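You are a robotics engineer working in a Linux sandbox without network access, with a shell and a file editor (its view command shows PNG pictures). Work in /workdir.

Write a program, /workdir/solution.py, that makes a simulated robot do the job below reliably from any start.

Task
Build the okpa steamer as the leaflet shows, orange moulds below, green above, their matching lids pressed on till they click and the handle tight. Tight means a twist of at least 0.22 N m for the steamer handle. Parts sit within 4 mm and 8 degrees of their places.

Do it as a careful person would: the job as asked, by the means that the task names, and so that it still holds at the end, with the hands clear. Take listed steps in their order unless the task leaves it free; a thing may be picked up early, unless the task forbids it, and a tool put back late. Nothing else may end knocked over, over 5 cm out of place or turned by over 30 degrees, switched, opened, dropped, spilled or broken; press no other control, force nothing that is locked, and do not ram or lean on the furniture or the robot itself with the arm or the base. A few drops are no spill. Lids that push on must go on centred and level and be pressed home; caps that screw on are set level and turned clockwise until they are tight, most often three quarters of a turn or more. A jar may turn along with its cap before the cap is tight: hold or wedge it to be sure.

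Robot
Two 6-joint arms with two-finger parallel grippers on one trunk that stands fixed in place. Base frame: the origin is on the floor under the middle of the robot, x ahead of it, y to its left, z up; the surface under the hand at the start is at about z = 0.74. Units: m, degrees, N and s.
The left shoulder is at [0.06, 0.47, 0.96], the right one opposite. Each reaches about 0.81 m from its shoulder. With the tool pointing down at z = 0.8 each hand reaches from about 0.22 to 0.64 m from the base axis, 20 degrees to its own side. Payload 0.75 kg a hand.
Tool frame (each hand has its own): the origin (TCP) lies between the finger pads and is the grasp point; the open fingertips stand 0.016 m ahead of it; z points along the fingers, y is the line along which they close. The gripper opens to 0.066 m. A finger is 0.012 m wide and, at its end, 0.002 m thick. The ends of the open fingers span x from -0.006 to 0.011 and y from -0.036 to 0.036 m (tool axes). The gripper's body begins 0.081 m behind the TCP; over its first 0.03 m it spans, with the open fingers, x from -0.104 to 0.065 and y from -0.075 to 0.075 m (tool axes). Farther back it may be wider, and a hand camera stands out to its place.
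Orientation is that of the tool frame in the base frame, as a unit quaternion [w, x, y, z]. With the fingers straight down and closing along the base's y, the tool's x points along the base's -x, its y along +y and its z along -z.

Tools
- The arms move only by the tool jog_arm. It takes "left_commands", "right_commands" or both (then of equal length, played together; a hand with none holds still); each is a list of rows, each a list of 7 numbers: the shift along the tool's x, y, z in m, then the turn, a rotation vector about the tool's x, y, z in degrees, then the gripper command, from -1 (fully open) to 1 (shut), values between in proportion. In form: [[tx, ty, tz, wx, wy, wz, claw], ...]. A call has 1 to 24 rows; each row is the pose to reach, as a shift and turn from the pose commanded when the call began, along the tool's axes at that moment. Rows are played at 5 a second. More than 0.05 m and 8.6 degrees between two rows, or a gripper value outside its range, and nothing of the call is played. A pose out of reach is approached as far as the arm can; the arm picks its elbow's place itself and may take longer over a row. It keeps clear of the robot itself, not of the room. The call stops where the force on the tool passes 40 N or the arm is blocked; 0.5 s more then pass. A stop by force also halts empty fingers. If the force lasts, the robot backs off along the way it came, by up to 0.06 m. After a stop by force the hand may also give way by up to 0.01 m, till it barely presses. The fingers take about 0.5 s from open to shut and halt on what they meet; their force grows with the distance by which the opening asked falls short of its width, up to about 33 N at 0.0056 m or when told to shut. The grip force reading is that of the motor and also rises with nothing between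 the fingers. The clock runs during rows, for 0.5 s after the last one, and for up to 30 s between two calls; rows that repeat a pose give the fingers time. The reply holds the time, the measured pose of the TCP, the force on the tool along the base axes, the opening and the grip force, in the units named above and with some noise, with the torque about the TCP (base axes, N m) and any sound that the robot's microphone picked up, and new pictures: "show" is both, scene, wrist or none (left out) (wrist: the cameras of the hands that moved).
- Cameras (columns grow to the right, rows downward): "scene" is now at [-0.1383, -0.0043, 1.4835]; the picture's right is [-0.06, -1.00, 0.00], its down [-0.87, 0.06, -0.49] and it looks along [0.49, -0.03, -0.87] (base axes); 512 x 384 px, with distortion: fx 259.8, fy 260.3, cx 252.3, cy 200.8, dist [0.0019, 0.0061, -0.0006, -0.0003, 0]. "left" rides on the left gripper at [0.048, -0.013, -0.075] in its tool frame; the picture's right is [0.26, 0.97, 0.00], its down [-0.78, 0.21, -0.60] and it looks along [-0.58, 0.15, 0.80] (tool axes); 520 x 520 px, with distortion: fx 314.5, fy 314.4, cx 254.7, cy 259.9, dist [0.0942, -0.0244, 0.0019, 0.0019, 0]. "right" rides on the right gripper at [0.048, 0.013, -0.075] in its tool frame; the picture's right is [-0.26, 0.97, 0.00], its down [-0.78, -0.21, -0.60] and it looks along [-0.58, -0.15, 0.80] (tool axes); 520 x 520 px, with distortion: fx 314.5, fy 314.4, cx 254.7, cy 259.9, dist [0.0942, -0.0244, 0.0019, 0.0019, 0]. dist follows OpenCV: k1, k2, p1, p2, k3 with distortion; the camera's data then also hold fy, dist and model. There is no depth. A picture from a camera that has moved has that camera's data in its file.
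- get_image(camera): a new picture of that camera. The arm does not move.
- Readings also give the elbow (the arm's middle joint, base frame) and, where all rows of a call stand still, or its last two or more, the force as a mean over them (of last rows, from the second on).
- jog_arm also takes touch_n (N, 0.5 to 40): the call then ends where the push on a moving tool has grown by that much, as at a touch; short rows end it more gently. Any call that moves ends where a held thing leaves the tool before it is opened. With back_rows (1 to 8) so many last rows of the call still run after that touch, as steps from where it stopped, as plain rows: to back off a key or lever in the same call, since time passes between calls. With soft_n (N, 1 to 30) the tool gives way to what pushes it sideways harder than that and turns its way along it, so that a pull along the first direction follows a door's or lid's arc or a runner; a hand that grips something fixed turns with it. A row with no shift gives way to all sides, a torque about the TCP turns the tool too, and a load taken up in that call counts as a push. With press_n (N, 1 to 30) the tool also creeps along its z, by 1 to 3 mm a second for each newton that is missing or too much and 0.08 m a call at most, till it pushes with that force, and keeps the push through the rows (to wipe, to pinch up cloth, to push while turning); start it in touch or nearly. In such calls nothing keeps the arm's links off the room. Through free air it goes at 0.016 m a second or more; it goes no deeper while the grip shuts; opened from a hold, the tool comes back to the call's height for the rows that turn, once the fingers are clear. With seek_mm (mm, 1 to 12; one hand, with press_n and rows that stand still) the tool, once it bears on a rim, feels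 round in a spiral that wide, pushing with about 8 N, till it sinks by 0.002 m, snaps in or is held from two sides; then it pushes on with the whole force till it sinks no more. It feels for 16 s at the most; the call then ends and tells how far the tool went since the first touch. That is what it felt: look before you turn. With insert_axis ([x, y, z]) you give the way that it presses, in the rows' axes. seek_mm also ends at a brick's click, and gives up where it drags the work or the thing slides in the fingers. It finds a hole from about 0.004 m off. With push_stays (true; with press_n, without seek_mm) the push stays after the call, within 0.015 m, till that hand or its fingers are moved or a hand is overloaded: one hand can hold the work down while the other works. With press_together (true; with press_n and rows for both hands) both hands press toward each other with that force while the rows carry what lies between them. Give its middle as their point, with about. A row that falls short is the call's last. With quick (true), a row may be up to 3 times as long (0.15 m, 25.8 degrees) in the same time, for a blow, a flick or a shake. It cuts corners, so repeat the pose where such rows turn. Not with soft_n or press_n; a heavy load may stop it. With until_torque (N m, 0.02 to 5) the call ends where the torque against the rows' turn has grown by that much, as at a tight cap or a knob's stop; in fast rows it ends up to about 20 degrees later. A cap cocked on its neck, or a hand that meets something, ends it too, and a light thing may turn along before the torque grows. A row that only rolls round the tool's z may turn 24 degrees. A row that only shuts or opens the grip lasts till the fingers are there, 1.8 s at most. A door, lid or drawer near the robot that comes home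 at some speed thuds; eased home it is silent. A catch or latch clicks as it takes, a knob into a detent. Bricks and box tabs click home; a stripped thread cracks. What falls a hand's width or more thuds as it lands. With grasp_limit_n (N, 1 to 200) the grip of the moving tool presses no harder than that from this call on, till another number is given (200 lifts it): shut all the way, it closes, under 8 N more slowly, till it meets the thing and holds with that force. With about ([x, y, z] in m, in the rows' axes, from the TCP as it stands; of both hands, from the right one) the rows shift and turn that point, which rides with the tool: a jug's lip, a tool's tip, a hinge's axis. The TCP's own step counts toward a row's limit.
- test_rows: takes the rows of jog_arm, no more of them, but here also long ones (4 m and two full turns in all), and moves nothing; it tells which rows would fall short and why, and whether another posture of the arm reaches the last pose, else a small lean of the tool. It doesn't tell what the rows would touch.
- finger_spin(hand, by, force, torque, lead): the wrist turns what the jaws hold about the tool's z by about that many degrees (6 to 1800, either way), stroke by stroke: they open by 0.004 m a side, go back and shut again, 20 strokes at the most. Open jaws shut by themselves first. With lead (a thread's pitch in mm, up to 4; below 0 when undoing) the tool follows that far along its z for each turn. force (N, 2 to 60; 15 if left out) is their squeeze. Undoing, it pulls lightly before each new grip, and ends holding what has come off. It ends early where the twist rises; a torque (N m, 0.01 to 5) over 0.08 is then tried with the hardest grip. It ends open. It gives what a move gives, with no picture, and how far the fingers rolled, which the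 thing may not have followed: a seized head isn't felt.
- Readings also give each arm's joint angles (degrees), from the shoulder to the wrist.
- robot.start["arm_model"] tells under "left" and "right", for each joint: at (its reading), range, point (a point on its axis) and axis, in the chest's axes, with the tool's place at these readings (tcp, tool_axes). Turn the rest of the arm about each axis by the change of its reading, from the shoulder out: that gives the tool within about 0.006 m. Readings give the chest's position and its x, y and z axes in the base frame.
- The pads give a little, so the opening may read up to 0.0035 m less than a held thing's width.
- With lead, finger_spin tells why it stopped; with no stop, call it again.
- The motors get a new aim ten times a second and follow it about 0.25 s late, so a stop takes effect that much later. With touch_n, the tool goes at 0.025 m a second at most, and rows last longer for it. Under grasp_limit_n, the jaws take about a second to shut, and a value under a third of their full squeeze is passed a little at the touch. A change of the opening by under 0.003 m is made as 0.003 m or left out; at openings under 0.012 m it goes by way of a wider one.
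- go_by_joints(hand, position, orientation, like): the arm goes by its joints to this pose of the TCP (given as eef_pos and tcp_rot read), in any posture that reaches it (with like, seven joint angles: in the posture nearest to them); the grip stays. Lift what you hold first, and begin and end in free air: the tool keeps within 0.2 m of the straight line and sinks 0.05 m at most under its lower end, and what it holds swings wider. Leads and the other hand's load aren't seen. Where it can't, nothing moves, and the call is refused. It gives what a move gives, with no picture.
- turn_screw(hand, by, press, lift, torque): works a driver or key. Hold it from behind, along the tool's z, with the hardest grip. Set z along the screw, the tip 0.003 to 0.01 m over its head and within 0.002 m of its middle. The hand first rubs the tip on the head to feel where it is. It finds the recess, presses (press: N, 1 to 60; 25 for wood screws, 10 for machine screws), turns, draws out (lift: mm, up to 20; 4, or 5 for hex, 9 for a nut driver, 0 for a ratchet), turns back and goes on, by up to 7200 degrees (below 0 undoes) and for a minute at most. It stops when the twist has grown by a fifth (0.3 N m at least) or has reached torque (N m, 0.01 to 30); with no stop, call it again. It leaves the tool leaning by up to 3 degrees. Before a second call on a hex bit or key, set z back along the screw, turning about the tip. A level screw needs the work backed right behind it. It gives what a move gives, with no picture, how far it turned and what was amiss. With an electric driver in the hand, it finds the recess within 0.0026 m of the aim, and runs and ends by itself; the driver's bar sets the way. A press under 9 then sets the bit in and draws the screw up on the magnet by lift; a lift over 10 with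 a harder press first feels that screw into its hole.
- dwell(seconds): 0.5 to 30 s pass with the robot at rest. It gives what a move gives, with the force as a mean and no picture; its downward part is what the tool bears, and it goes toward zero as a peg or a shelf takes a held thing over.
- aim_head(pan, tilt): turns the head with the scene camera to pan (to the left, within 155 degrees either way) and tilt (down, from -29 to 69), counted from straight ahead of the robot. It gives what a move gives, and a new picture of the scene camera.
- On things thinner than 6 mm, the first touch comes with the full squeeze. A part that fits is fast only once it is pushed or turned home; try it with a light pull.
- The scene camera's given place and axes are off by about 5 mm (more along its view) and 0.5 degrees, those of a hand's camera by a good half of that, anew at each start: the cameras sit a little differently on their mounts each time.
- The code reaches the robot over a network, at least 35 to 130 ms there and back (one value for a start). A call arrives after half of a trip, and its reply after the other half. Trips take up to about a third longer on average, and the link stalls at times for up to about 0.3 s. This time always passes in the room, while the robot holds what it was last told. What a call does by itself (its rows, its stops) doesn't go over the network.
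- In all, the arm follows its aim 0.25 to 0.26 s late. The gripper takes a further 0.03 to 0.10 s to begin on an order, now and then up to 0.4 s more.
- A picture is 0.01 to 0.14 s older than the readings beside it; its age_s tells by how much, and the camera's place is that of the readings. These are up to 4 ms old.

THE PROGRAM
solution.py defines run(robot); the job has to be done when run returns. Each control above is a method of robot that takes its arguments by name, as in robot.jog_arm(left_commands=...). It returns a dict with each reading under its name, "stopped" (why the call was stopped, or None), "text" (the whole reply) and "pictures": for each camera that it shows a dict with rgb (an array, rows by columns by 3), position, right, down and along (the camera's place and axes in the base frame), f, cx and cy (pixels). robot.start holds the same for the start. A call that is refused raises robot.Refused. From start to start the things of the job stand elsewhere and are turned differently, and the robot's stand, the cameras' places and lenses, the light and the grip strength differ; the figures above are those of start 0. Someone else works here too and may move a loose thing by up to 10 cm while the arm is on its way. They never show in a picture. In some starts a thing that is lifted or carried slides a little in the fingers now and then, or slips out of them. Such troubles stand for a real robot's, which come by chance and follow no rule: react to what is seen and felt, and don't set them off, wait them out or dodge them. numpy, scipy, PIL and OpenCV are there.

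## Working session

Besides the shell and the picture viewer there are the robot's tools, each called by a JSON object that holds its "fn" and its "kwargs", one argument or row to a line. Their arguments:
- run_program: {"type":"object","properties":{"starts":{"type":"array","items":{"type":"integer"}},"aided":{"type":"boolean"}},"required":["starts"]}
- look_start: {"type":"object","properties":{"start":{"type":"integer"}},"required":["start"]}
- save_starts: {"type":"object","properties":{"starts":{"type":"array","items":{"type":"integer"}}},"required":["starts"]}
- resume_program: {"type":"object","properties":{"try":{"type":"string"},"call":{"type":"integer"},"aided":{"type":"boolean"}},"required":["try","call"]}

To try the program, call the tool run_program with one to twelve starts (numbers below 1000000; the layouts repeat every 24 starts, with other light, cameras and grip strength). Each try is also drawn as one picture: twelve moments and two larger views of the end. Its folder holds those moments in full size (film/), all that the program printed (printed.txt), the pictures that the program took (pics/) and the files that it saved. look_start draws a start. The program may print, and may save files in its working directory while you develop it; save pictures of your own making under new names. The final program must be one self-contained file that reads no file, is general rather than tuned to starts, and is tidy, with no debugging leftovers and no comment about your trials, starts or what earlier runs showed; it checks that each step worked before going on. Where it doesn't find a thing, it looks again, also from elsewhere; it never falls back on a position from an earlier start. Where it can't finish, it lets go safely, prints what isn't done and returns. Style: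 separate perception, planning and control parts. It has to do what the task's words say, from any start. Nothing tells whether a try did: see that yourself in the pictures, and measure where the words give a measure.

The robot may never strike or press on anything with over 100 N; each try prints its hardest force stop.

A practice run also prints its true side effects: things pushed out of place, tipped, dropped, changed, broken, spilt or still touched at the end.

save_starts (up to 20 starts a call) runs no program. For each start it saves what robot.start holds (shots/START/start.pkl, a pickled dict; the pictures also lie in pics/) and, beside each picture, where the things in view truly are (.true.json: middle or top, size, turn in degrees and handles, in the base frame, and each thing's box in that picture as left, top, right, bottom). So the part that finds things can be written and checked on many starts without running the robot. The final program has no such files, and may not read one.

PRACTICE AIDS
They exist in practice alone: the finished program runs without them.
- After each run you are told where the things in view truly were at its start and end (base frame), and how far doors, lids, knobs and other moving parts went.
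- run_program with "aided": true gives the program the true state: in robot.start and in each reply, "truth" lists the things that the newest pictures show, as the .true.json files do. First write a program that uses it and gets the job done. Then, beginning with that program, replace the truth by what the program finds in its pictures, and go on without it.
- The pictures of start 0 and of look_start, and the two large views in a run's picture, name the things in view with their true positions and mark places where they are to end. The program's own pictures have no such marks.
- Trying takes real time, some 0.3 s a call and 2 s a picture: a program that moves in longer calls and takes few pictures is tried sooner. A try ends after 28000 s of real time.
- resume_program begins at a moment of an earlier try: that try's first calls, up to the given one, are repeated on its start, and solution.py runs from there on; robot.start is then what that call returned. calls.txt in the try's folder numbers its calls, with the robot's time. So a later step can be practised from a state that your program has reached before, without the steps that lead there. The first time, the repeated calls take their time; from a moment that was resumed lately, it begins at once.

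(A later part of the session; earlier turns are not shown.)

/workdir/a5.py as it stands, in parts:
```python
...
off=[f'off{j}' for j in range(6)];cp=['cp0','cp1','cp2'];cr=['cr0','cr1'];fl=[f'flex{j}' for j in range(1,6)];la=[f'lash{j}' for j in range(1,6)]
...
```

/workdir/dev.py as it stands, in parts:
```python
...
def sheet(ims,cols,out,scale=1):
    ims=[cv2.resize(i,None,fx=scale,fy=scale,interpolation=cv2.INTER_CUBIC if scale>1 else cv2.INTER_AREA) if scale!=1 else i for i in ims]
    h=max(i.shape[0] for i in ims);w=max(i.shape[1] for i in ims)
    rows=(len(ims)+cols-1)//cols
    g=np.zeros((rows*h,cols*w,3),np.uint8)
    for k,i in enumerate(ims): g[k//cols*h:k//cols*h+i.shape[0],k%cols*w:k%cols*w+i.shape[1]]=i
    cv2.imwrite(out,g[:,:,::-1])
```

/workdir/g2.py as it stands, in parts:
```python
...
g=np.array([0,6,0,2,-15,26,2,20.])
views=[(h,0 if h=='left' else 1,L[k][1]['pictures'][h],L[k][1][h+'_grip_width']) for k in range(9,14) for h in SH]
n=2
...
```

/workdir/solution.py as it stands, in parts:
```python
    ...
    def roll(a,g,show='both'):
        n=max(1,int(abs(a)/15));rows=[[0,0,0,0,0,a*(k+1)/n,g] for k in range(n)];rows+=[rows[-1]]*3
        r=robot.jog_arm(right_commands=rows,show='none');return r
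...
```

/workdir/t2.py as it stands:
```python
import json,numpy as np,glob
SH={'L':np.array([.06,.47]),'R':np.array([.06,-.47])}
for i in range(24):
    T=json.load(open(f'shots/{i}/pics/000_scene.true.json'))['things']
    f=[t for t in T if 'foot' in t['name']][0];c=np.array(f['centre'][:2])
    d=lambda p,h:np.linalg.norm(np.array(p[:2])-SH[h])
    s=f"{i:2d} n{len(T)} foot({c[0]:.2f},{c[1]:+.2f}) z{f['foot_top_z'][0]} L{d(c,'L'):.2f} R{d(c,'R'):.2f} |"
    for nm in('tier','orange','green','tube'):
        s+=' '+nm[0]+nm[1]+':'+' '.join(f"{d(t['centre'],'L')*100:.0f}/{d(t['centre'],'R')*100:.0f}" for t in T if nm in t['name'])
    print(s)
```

View /workdir/tmp/a.png

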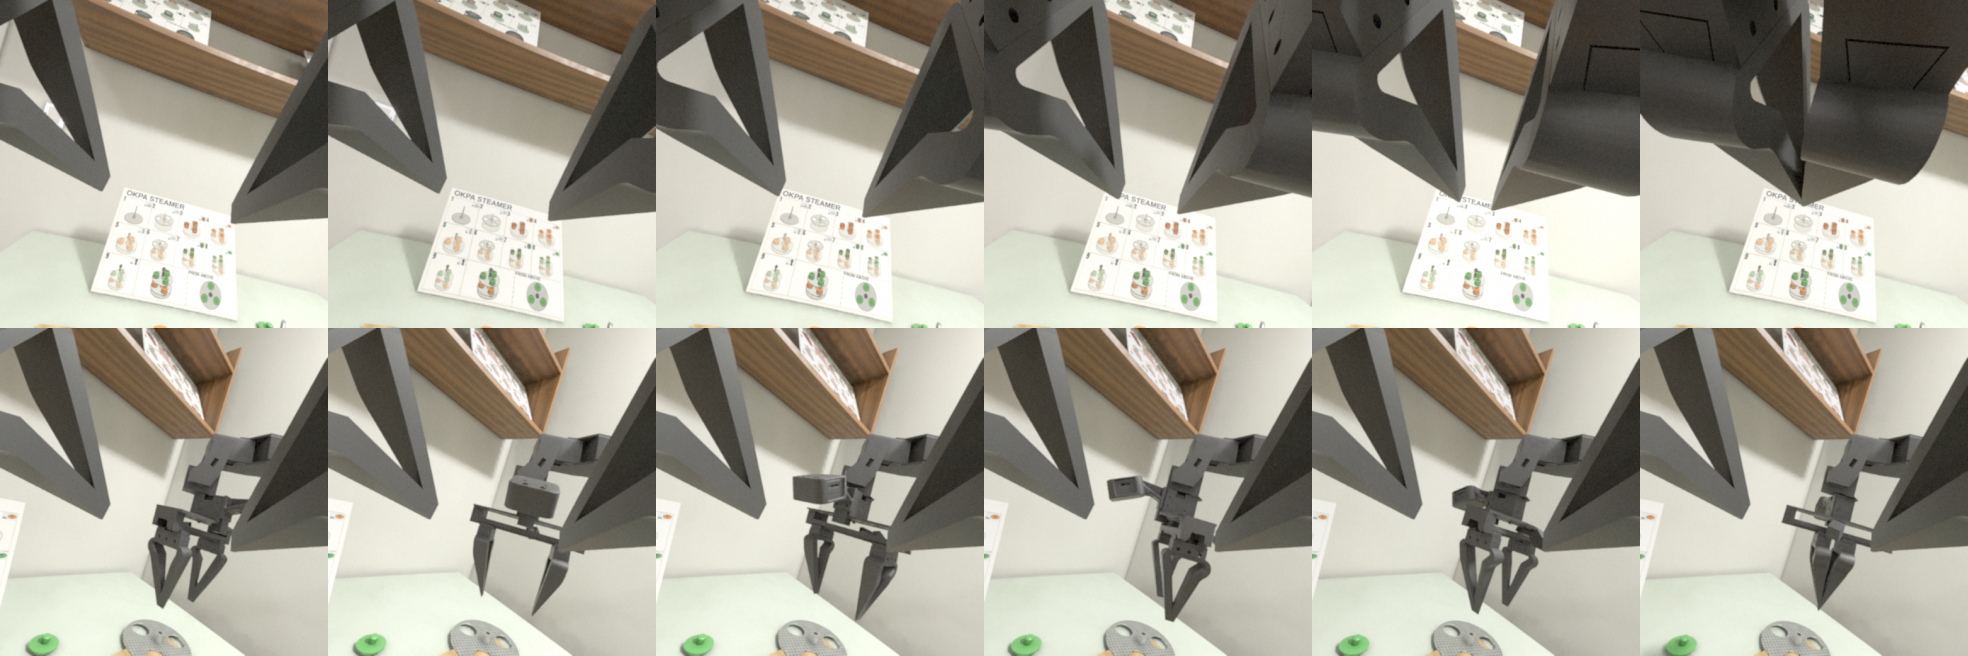

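```bash
mkdir -p /workdir/old && cd /workdir && mv a1.py a2.py a3.py a4.py a5.py g1.py g2.py m1.py t1.py t2.py fit0.py old/ && mv src/kin.py old/ && 
cat > src/10_geometry.py <<'E'
"""Build the okpa steamer with two arms.

The file has five sections: geometry and models, perception, planning, control, and the job itself.
Lengths are in metres and angles in radians, except in the tables of part sizes (millimetres).
A pose is a 4 x 4 matrix.  A part's own frame has its origin in the middle of its bottom and z up its axis.
"""
import re

import cv2
import numpy as np
from scipy.spatial.transform import Rotation

# ======================================================================================================
# Geometry and models
# ======================================================================================================

MM = 1e-3
DEG = np.pi / 180
UP = np.array([0.0, 0.0, 1.0])
TABLE = 0.74
BOARD = 0.009
SIDES = ("left", "right")


def norm(v):
    return float(np.linalg.norm(v))


def unit(v):
    return v / np.maximum(np.linalg.norm(v, axis=-1, keepdims=True), 1e-12)


def wrap(angle, period=2 * np.pi):
    return (angle + period / 2) % period - period / 2


def skew(v):
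    return np.array([[0, -v[2], v[1]], [v[2], 0, -v[0]], [-v[1], v[0], 0.0]])


def rot(vector):
    return cv2.Rodrigues(np.array(vector, float))[0]


def rotvec(R):
    return Rotation.from_matrix(R).as_rotvec()


def rot_y(a):
    c, s = np.cos(a), np.sin(a)
    return np.array([[c, 0, s], [0, 1.0, 0], [-s, 0, c]])


def rot_z(a):
    c, s = np.cos(a), np.sin(a)
    return np.array([[c, -s, 0], [s, c, 0], [0, 0, 1.0]])


def rot_between(a, b):
    """The smallest rotation that takes direction a to direction b."""
    axis = np.cross(a, b)
    angle = np.arctan2(norm(axis), a @ b)
    return rot(angle * unit(axis if norm(axis) > 1e-9 else np.cross(a, [0.6, 0.8, 0.1])))


def pose(R=np.eye(3), p=(0, 0, 0)):
    T = np.eye(4)
    T[:3, :3], T[:3, 3] = R, p
    return T


def inverse(T):
    return pose(T[:3, :3].T, -T[:3, :3].T @ T[:3, 3])


def carry(T, points):
    return points @ T[:3, :3].T + T[:3, 3]


def nudge(T, step, turn=(0, 0, 0)):
    """T shifted, and turned about its own origin, both along the outer axes."""
    return pose(rot(turn) @ T[:3, :3], T[:3, 3] + step)


def difference(A, B):
    """The shift and turn that nudge B into A."""
    return np.r_[A[:3, 3] - B[:3, 3], rotvec(A[:3, :3] @ B[:3, :3].T)]


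def blend(A, B, share):
    d = difference(B, A) * share
    return nudge(A, d[:3], d[3:])


def tilt_of(T):
    return float(np.arccos(np.clip(T[2, 2], -1, 1)))


def yaw_of(T):
    return float(np.arctan2(T[1, 0] - T[0, 1], T[0, 0] + T[1, 1]))


def spread(shift, turn):
    """A covariance for a pose from the deviations of its position and its orientation."""
    return np.diag(np.r_[np.ones(3) * shift, np.ones(3) * turn] ** 2)


def turned(covariance, R):
    B = np.kron(np.eye(2), R)
    return B @ covariance @ B.T


def leaning(yaw, lean):
    """A tool that points down, leaning its fingers out toward yaw, and closes along the level."""
    return rot_z(yaw) @ rot_y(-lean) @ np.diag([-1.0, 1.0, -1.0])


# ---- The arms ----------------------------------------------------------------------------------------

SHOULDER = {"left": np.array([0.06, 0.47, 0.96]), "right": np.array([0.06, -0.47, 0.96])}
UPPER_ARM = np.array([0.06, 0.0, 0.3])
UPPER_LENGTH, UPPER_BEND = np.hypot(0.06, 0.3), np.arctan2(0.06, 0.3)
FOREARM, HAND = 0.3, 0.2
JOINT_LOW = np.array([-170, -60, 28, -165, 6, -171]) * DEG
JOINT_HIGH = np.array([170, 67, 156, 165, 122, 171]) * DEG


def forward(side, q):
    """The tool's pose at the joint angles q, and each joint's axis and a point on it."""
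    R0 = rot_z(q[0])
    R1 = R0 @ rot_y(q[1])
    R2 = R1 @ rot_y(q[2])
    R3 = R2 @ rot_z(q[3])
    R5 = R3 @ rot_y(q[4]) @ rot_z(q[5])
    shoulder = SHOULDER[side]
    elbow = shoulder + R1 @ UPPER_ARM
    wrist = elbow + FOREARM * R2[:, 2]
    axes = np.array([UP, R0[:, 1], R0[:, 1], R2[:, 2], R3[:, 1], R5[:, 2]])
    return pose(R5, wrist + HAND * R5[:, 2]), axes, np.array([shoulder, shoulder, elbow, wrist, wrist, wrist])


def jacobian(side, q, point):
    """How each joint shifts and turns a point that rides with the tool."""
    _, axes, points = forward(side, q)
    return np.vstack([np.cross(axes, point - points).T, axes.T])


def backward(side, T):
    """The joint angles, elbow up, that put the tool at T; None beyond the reach."""
    v = T[:3, 3] - HAND * T[:3, 2] - SHOULDER[side]
    c = (v @ v - UPPER_LENGTH ** 2 - FOREARM ** 2) / (2 * UPPER_LENGTH * FOREARM)
    if abs(c) > 1:
        return None
    bend = np.arccos(c)
    q0 = np.arctan2(v[1], v[0])
    q1 = np.arctan2(np.hypot(v[0], v[1]), v[2]) - UPPER_BEND
    q1 -= np.arctan2(FOREARM * np.sin(bend), UPPER_LENGTH + FOREARM * c)
    q2 = bend + UPPER_BEND
    M = (rot_z(q0) @ rot_y(q1 + q2)).T @ T[:3, :3]
    return np.array([q0, q1, q2, np.arctan2(M[1, 2], M[0, 2]), np.arccos(np.clip(M[2, 2], -1, 1)),
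                     np.arctan2(M[2, 1], -M[2, 0])])


def read_joints(side, reply):
    """Joint angles from a reply, refined by its finer reading of the tool's pose."""
    q = np.array(reply[side + "_joint angles"])[[0, 1, 3, 4, 5, 6]] * DEG
    if side == "left":
        q *= [-1, 1, 1, -1, 1, -1]
    w, x, y, z = reply[side + "_tcp_rot"]
    read = pose(Rotation.from_quat([x, y, z, w]).as_matrix(), reply[side + "_eef_pos"])
    weight = np.array([10, 10, 10, 1, 1, 1.0])
    A = np.vstack([jacobian(side, q, read[:3, 3]) * weight[:, None], np.eye(6)])
    b = np.r_[difference(read, forward(side, q)[0]) * weight, np.zeros(6)]
    return q + np.linalg.lstsq(A, b, rcond=None)[0]


# ---- The gripper -------------------------------------------------------------------------------------

FULL_OPENING = 0.066
CAMERA_MOUNT = {"left": pose(rot(np.array([-31.11, -24.0, 72.5]) * DEG), (0.0482, -0.0128, -0.0746)),
                "right": pose(rot(np.array([-25.64, -33.38, 100.87]) * DEG), (0.0482, 0.0128, -0.0746))}
# Blocks between two rectangles (z, x from, x to, y from, y to); a finger's y counts from its pad.
FINGER = ((16, -1.33, 8.66, 0.04, 1.69), (-45, -22.96, 20.77, 5.94, 28.53))
KNUCKLE = ((-38, -21, 26, 1, 27), (-78, -21, 26, 1, 27))


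def block(near, far, side=1, gap=0.0):
    corners = [(x, side * (y + gap / MM / 2), z) for z, x0, x1, y0, y1 in (near, far)
               for x, y in ((x0, y0), (x1, y0), (x1, y1), (x0, y1))]
    return np.array(corners) * MM


def finger_blocks(opening):
    return [block(*shape, side, opening) for shape in (FINGER, KNUCKLE) for side in (1, -1)]


# ---- The parts ---------------------------------------------------------------------------------------

class Shape:
    """A turned part.  Of its outline (radius, height), some corners show as rings and some walls as limbs."""

    def __init__(self, outline, rings, walls, holes=()):
        self.outline = np.array(outline, float) * MM
        self.rings, self.walls = rings, walls
        self.holes = np.array(holes).reshape(-1, 2) * MM
        self.radius, self.height = self.outline.max(axis=0)
        self.middle = UP * self.height / 2
        self.size = np.hypot(self.radius, self.height / 2)
        (r0, h0), (r1, h1) = self.outline[:-1].T, self.outline[1:].T
        h1 = np.where(h1 == h0, h0 + 1e-5, h1)
        self.slope = (r1 - r0) / (h1 - h0)
        self.base, self.low, self.high = r0 - self.slope * h0, np.minimum(h0, h1), np.maximum(h0, h1)

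    def depth(self, eye, rays):
        """How far each ray from the eye goes till it meets the part."""
        start, rise = self.base + self.slope * eye[2], self.slope * rays[:, 2:]
        a = (rays[:, :2] ** 2).sum(axis=1, keepdims=True) - rise ** 2
        b = rays[:, :2] @ eye[:2, None] - start * rise
        square = b * b - a * (eye[:2] @ eye[:2] - start ** 2)
        root = np.sqrt(np.maximum(square, 0))
        t = np.stack([-b - root, -b + root]) / np.where(a == 0, 1e-12, a)
        h = eye[2] + t * rays[:, 2:]
        hit = (square > 0) & (t > 0) & (h >= self.low) & (h <= self.high)
        for x, y in self.holes:
            hit &= np.hypot(eye[0] + t * rays[:, :1] - x, eye[1] + t * rays[:, 1:2] - y) > HOLE_RADIUS
        return np.where(hit, t, np.inf).min(axis=(0, 2))

    def contour(self, eye, step):
        """Points on the edges that the eye sees, their tangents, and on which side (if any) the part ends."""
        circles = [(0, 0, *self.outline[i]) for i in self.rings]
        circles += [(x, y, HOLE_RADIUS, PLATE) for x, y in self.holes]
        points, tangents = [], []
        for x, y, r, h in circles:
            a = np.linspace(0, 2 * np.pi, int(np.clip(2 * np.pi * r / step, 6, 110)), endpoint=False)
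            points.append(np.column_stack([x + r * np.cos(a), y + r * np.sin(a), h + 0 * a]))
            tangents.append(np.column_stack([-np.sin(a), np.cos(a), 0 * a]))
        for i in self.walls:
            cosine = (self.base[i] + self.slope[i] * eye[2]) / max(np.hypot(*eye[:2]), 1e-9)
            count = int(np.clip(round((self.high[i] - self.low[i]) / step), 1, 30))
            h = self.low[i] + (np.arange(count) + 0.5) / count * (self.high[i] - self.low[i])
            r = self.base[i] + self.slope[i] * h
            for sign in (1, -1) if abs(cosine) < 1 else ():
                a = np.arctan2(eye[1], eye[0]) + sign * np.arccos(cosine)
                points.append(np.column_stack([r * np.cos(a), r * np.sin(a), h]))
                tangents.append(np.tile([self.slope[i] * np.cos(a), self.slope[i] * np.sin(a), 1], (count, 1)))
        points, tangents = np.vstack(points), unit(np.vstack(tangents))
        sight = points - eye
        aside = 0.2 * MM * unit(np.cross(sight, tangents))
        beyond = self.depth(eye, unit(np.vstack([sight + aside, sight - aside]))).reshape(2, -1)
        seen = beyond.max(axis=0) > np.linalg.norm(sight, axis=1) - 1.2 * MM
        outward = np.isinf(beyond[0]) * 1.0 - np.isinf(beyond[1])
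        return points[seen], tangents[seen], outward[seen]


class Fingers:
    """The two fingers as a shape that can be fitted to a picture."""

    def __init__(self, opening):
        self.blocks = finger_blocks(opening)[:2]
        self.middle = np.zeros(3)

    def contour(self, eye, step):
        points, tangents, outward = [], [], []
        for corners in self.blocks:
            sight = (corners - eye) @ rot_between(UP, unit(corners.mean(axis=0) - eye))
            hull = cv2.convexHull((sight[:, :2] / sight[:, 2:]).astype(np.float32), returnPoints=False)[:, 0]
            for a, b in np.sort([hull, np.roll(hull, 1)], axis=0).T:
                if a < 4:
                    share = np.linspace(0.3, 0.7, 3) if b < 4 else np.linspace(0.03, 0.7, 20)
                    edge = corners[b] - corners[a]
                    side = np.cross(corners[a] - eye, edge) @ (corners[a] - corners.mean(axis=0))
                    points += list(corners[a] + share[:, None] * edge)
                    tangents += [unit(edge)] * len(share)
                    outward += [np.sign(side)] * len(share)
        return np.array(points), np.array(tangents), np.array(outward)


HOLE_RADIUS, HOLE_CIRCLE, PLATE = 0.0257, 0.06, 0.0016
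FOOT = Shape([(0, 150), (3, 150), (3.75, 149), (3.75, 132), (4.9, 128.5), (4.9, 32), (13, 32), (13, 5.6),
              (88, 3.6), (88, 0), (0, 0)], rings=[1, 6, 7, 8], walls=[2, 4, 6])
TIER = Shape([(5.35, 0), (5.35, 25), (13, 25), (13, 1.6), (95, 1.6), (95, 0), (5.35, 0)], rings=[1, 2, 3, 4],
             walls=[2], holes=[rot_z(k * 120 * DEG)[:2, 0] * HOLE_CIRCLE / MM for k in range(3)])
MOULD = Shape([(0, 3), (18.8, 3), (24.2, 23.9), (24.2, 48), (27.05, 48), (27.05, 22.9), (28.5, 22.9),
               (28.5, 21.9), (23.5, 21.9), (21.3, 0), (0, 0)], rings=[3, 4, 6, 7, 9], walls=[4, 8])
LID = Shape([(0, 24), (8, 24), (9, 23), (8, 11), (28, 9.8), (28, 6.8), (24, 6.8), (20, 0), (0, 0)],
            rings=[2, 3, 4, 5, 7], walls=[2, 6])
SPACER = Shape([(5.3, 0), (5.3, 50), (11, 50), (11, 0), (5.3, 0)], rings=[0, 1, 2, 3], walls=[2])
HANDLE = Shape([(0, 65), (13, 65), (17, 61), (17, 49), (10, 45), (10, 30), (11, 15), (10, 0), (0, 0)],
               rings=[1, 2, 3, 7], walls=[1, 2, 4, 5, 6])

# Each kind of part: its shape, the tint that sets it off from its background, and how many there are.
KINDS = {"foot": (FOOT, None, 1), "tier": (TIER, None, 2),
         "orange mould": (MOULD, "orange", 3), "green mould": (MOULD, "green", 3),
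         "orange lid": (LID, "orange", 3), "green lid": (LID, "green", 3),
         "handle": (HANDLE, "dark", 1), "spacer": (SPACER, None, 1)}


def spun_like(shape, T, like):
    """T turned about its own axis, as far as the shape looks the same, to lie nearest to like."""
    angle = yaw_of(inverse(T) @ like)
    if len(shape.holes):
        angle -= wrap(angle, 120 * DEG)
    return T @ pose(rot_z(angle))

E
cat > src/20_vision.py <<'E'

# ======================================================================================================
# Perception
# ======================================================================================================

def sample(image, u):
    u = u.astype(np.float32)
    return cv2.remap(image, u[..., 0], u[..., 1], cv2.INTER_LINEAR, borderMode=cv2.BORDER_REPLICATE)


def gradients(image):
    return cv2.Sobel(image, -1, 1, 0, scale=1 / 8), cv2.Sobel(image, -1, 0, 1, scale=1 / 8)


class View:
    """One picture with its lens.  It finds and fits shapes; poses are in the camera's frame."""

    def __init__(self, picture):
        self.rgb = cv2.GaussianBlur(picture["rgb"].astype(np.float32), (0, 0), 0.6)
        self.focal = np.array([picture["f"], picture.get("fy", picture["f"])])
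        self.centre = np.array([picture["cx"], picture["cy"]])
        self.lens = picture.get("dist", np.zeros(5))
        self.free = np.zeros(self.rgb.shape[:2], np.uint8)
        self.free[3:-3, 3:-3] = 1
        red, green, blue = cv2.split(np.log(self.rgb + 14))
        self.tints = {"orange": red - green, "green": green - (2 * red + blue) / 3,
                      "dark": -0.5 * np.maximum(red, green)}
        self.fields = {}

    def project(self, P):
        k1, k2, p1, p2, k3 = self.lens
        x, y = np.clip(P[..., :2] / np.maximum(P[..., 2:], 1e-4), -1.5, 1.5).T
        r = np.minimum(x * x + y * y, 2.0)
        gain = 1 + r * (k1 + r * (k2 + r * k3))
        bent = [x * gain + 2 * p1 * x * y + p2 * (r + 2 * x * x), y * gain + p1 * (r + 2 * y * y) + 2 * p2 * x * y]
        return np.array(bent).T * self.focal + self.centre

    def ray(self, pixel):
        flat = (pixel - self.centre) / self.focal
        for _ in range(5):
            flat = flat + (pixel - self.project(np.r_[flat, 1])) / self.focal
        return unit(np.r_[flat, 1])

    def shows(self, u):
        x, y = np.clip(np.round(u), 0, np.array(self.free.shape[::-1]) - 1).astype(int).T
        return self.free[y, x] > 0

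    def hide(self, corners, margin=3):
        """Leave out what lies behind the convex body with these corners."""
        share = np.linspace(0, 1, 12)[:, None, None, None]
        P = (corners[:, None] * share + corners[None] * (1 - share)).reshape(-1, 3)
        P = P[(np.abs(P[:, :2]).max(axis=1) < 1.5 * P[:, 2])]
        if len(P):
            hull = cv2.convexHull(np.round(self.project(P)).astype(np.int32))
            cv2.fillConvexPoly(self.free, hull, 0)
            cv2.polylines(self.free, [hull], True, 0, 2 * margin)

    def outline(self, shape, T, others=(), pixels=5.0):
        """The shape's edge points that should show, with their pixels, normals and outward sides."""
        step = pixels * norm(carry(T, shape.middle)) / self.focal[0]
        X, tangents, outward = shape.contour(inverse(T)[:3, 3], step)
        P = carry(T, X)
        u = self.project(P)
        along = unit(self.project(P + 1e-4 * tangents @ T[:3, :3].T) - u)
        keep = (P[:, 2] > 0.02) & self.shows(u)
        for other, place in others:
            middle = carry(place, other.middle)
            near = keep & (np.linalg.norm(np.cross(unit(P), middle), axis=1) < other.size)
            if near.any():
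                behind = other.depth(inverse(place)[:3, 3], unit(P[near]) @ place[:3, :3])
                keep[near] = behind > np.linalg.norm(P[near], axis=1) - 2 * MM
        return X[keep], u[keep], (along[:, ::-1] * [-1, 1])[keep], outward[keep], keep.mean()

    def field(self, tint, blur):
        """Per pixel: the doubled direction of its edge, and the way in which the tint falls off."""
        if (tint, blur) not in self.fields:
            gx, gy = gradients(cv2.GaussianBlur(self.rgb, (0, 0), 0.5 * blur))
            doubled = np.dstack([(gx * gx - gy * gy).sum(axis=2), 2 * (gx * gy).sum(axis=2)])
            doubled /= np.linalg.norm(doubled, axis=2, keepdims=True) + 45 / blur ** 2
            falling = np.zeros_like(doubled)
            if tint:
                falling = -np.dstack(gradients(cv2.GaussianBlur(self.tints[tint], (0, 0), 0.5 * blur + 0.3)))
                falling /= np.linalg.norm(falling, axis=2, keepdims=True) + 0.05 / blur
            field = np.dstack([doubled, falling]) * self.free[..., None]
            self.fields[tint, blur] = cv2.GaussianBlur(field.astype(np.float32), (0, 0), 0.6 * blur)
        return self.fields[tint, blur]

    def slide(self, shape, tint, T, reach, others=()):
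        """Slide the outline over the picture by up to reach pixels: the best score and the pose there."""
        middle = carry(T, shape.middle)
        size = self.focal[0] * getattr(shape, "size", 0.1) / norm(middle)
        blur = 1 if size < 30 else 2 if size < 70 else 3
        X, u, n, outward, _ = self.outline(shape, T, others, max(2.5, size / 9))
        if len(u) < 8:
            return 0.0, T
        weights = np.column_stack([n[:, 0] ** 2 - n[:, 1] ** 2, 2 * n[:, 0] * n[:, 1], n * outward[:, None]])
        if tint:
            weights[:, :2] *= 0.25
        steps = np.arange(-(reach // blur), reach // blur + 1) * blur
        grid = np.stack(np.meshgrid(steps, steps), axis=-1).reshape(-1, 2)
        values = cv2.remap(self.field(tint, blur), (u[:, None] + grid).astype(np.float32), None, cv2.INTER_LINEAR)
        score = np.einsum("igc,ic->g", values, weights.astype(np.float32))
        score /= np.abs(outward).sum() + 0.25 * len(u) + 3 if tint else len(u) + 3
        best = score.argmax()
        centre = u.mean(axis=0)
        return score[best], pose(rot_between(self.ray(centre), self.ray(centre + grid[best]))) @ T

    def edges(self, tint, u, n, outward, reach):
        """For each outline point, how far along its normal the likeliest edge lies, and how clear it is."""
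        s = np.arange(-reach - 1.5, reach + 1.51, 0.5)
        line = u[:, None] + s[:, None] * n[:, None]
        lines = np.concatenate([line + k * (n[:, ::-1] * [-1, 1])[:, None] for k in (-1.5, 0, 1.5)])
        colour = sample(self.rgb, lines).reshape(3, len(u), -1, 3).mean(axis=0)
        change = np.linalg.norm(colour[:, 3:-1] - colour[:, 1:-3], axis=2)
        before, peak, after = change[:, :-2], change[:, 1:-1], change[:, 2:]
        clear = np.where((peak >= before) & (peak > after), np.clip((peak - 2) / 10, 0, 1), 0)
        if tint:
            level = sample(self.tints[tint], lines).reshape(3, len(u), -1).mean(axis=0)
            fall = (level[:, :-6] - level[:, 6:]) * outward[:, None]
            clear *= np.where(outward[:, None] != 0, np.clip(fall / 0.12, 0, 1), 1)
        merit = clear * np.minimum(peak, 40) ** 0.35 * np.exp(-(s[3:-3] / reach) ** 2)
        i, j = np.arange(len(u)), merit.argmax(axis=1)
        a, b, c = before[i, j], peak[i, j], after[i, j]
        offset = s[3:-3][j] + 0.25 * (a - c) / np.minimum(a - 2 * b + c, -1e-6)
        return np.where(clear[i, j] > 0, offset, 0), clear[i, j]

    def fit(self, shape, tint, T, doubt, reaches, others=()):
        """Pull the outline onto the picture's edges, from T and within doubt (a covariance)."""
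        first, prior = T, np.linalg.inv(doubt)
        size = self.focal[0] * getattr(shape, "size", 0.1) / norm(carry(T, shape.middle))
        for reach in reaches:
            X, u, n, outward, share = self.outline(shape, T, others, np.clip(size / 12, 2, 5))
            if len(u) < 10:
                return None
            offset, clear = self.edges(tint, u, n, outward, reach)
            found = u + offset[:, None] * n
            for scale in (0.45 * reach, 0.3 * reach, 0.25 * reach):
                P = carry(T, X)
                miss = ((found - self.project(P)) * n).sum(axis=1)
                G = np.column_stack([n, -(n * P[:, :2]).sum(axis=1) / P[:, 2]]) * self.focal[0] / P[:, 2:]
                J = np.hstack([G, np.cross(P - T[:3, 3], G)])
                weight = clear / (1 + (miss / scale) ** 2) / max(scale, 0.8) ** 2
                information = J.T @ (J * weight[:, None]) + prior
                step = np.linalg.solve(information, J.T @ (weight * miss) + prior @ difference(first, T))
                T = nudge(T, step[:3], step[3:])
        match = np.minimum(2 * clear, 1) * np.exp(-(miss / (0.8 + size / 250)) ** 2)
        if tint:
            match = np.repeat(match, 1 + (outward != 0))
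        return Fit(T, np.linalg.inv(information), match.mean(), len(u), share)


class Fit:
    """A fitted pose, its covariance, the share of the outline that matched, and how much of it showed."""

    def __init__(self, T, covariance, quality, count, share):
        self.T, self.covariance, self.quality, self.count, self.share = T, covariance, quality, count, share


def measure_mount(side, reply):
    """Where the hand's camera truly sits, from where the open fingers show in its picture."""
    view, fingers = View(reply["pictures"][side]), Fingers(reply[side + "_grip_width"])
    nominal = inverse(CAMERA_MOUNT[side])
    fits = [view.fit(fingers, "dark", nudge(nominal, np.array([x, y, 0]) * 3 * MM), spread(5 * MM, 0.15 * DEG),
                     (30, 20, 12, 6, 3, 2)) for x, y in ((0, 0), (1, 1), (1, -1), (-1, 1), (-1, -1))]
    best = max(filter(None, fits), key=lambda fit: fit.quality)
    return inverse(best.T), best.quality

E
cat > lib.py <<'E'
"""dev: load src/*.py as one namespace"""
import glob,pickle,json,time,sys
for _f in sorted(glob.glob('/workdir/src/[0-9]*.py')): exec(compile(open(_f).read(),_f,'exec'))
from dev import sheet,loadpic
np.set_printoptions(precision=2,suppress=True,linewidth=220)
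def draw(view,items,im=None,k=1,gamma=.7,mask=True):
    if im is None:
        im=(255*np.clip(view.rgb/255.,0,1)**gamma).astype(np.uint8)
        if mask: im[view.free==0]=im[view.free==0]*[.8,.8,1]+[0,0,0]
        if mask: im[cv2.morphologyEx(view.free,cv2.MORPH_GRADIENT,np.ones((2,2)))>0]=(0,200,255)
        im=cv2.resize(im,None,fx=k,fy=k,interpolation=cv2.INTER_CUBIC)
    for shape,T,*col in items:
        X,u,n,o,_=view.outline(shape,T,(),4/k+1)
        for v in (u+.5)*k-.5: cv2.circle(im,(int(v[0]*16),int(v[1]*16)),14,col[0] if col else (255,0,255),-1,cv2.LINE_AA,4)
    return im
KN={'steamer foot':'foot','steamer tier':'tier','spacer tube':'spacer'}
def truth_parts(T):
    out=[]
    for t in T:
        k=KN.get(t['name'],t['name'])
        if k in KINDS: out.append((k,pose(rot_z((t['yaw']+90)*DEG),np.array(t['centre'])-KINDS[k][0].middle),t['tilt']))
    return out
def given_camera(p):
    U,_,V=np.linalg.svd(np.c_[p['right'],p['down'],p['along']]);return pose(U@V,p['position'])
E
cat > t1.py <<'E'
from lib import *
ims=[];D=[]
t=time.time()
for i in range(24):
    s=pickle.load(open(f'shots/{i}/start.pkl','rb'))
    for h in SIDES:
        M,q=measure_mount(h,s);d=difference(M,CAMERA_MOUNT[h])*([1e3]*3+[57.3]*3);D.append(np.r_[d,q])
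        if q<.7 or i==0: print(i,h,d,q)
print(time.time()-t,np.mean(D,0),np.std(D,0),np.min(D,0))
L=pickle.load(open('runs/009_start40/grip.pkl','rb'))
for h in SIDES:
  for k in (9,10,11): M,q=measure_mount(h,L[k][1]);print(difference(M,CAMERA_MOUNT[h])*([1e3]*3+[57.3]*3),q)
  M,q=measure_mount(h,L[9][1])
  for k in range(9,14):
    r=L[k][1];v=View(r['pictures'][h])
    for b in finger_blocks(r[h+'_grip_width']): v.hide(carry(inverse(M),b))
    ims.append(draw(v,[])[::-1,::-1])
sheet(ims,5,'tmp/a.png',.75)
E
python t1.py
```

```text
0 left [ 1.88  4.08  0.43 -0.16  0.11  0.05] 0.9878850871299293
0 right [-2.49 -0.03  4.44 -0.11  0.    0.05] 0.984547887153998
3.8180415630340576 [ 0.06  0.35  0.25 -0.01 -0.01 -0.03  0.98] [2.53 2.49 3.18 0.07 0.08 0.13 0.02] [-4.7  -5.64 -7.19 -0.17 -0.14 -0.33  0.89]
[ 1.13  0.08 -2.67 -0.11  0.01  0.06] 0.9963946765780366
[ 1.04  0.09 -2.51 -0.11  0.03  0.05] 0.9970962938669592
[ 1.14  0.07 -2.76 -0.1   0.03  0.05] 0.997234977319574
[-3.32 -2.27  3.98  0.16  0.02 -0.14] 0.9961874319136825
[-3.4  -2.28  4.12  0.16  0.04 -0.14] 0.9964492791721087
[-3.31 -2.26  3.84  0.16  0.05 -0.13] 0.9967514919294101
```

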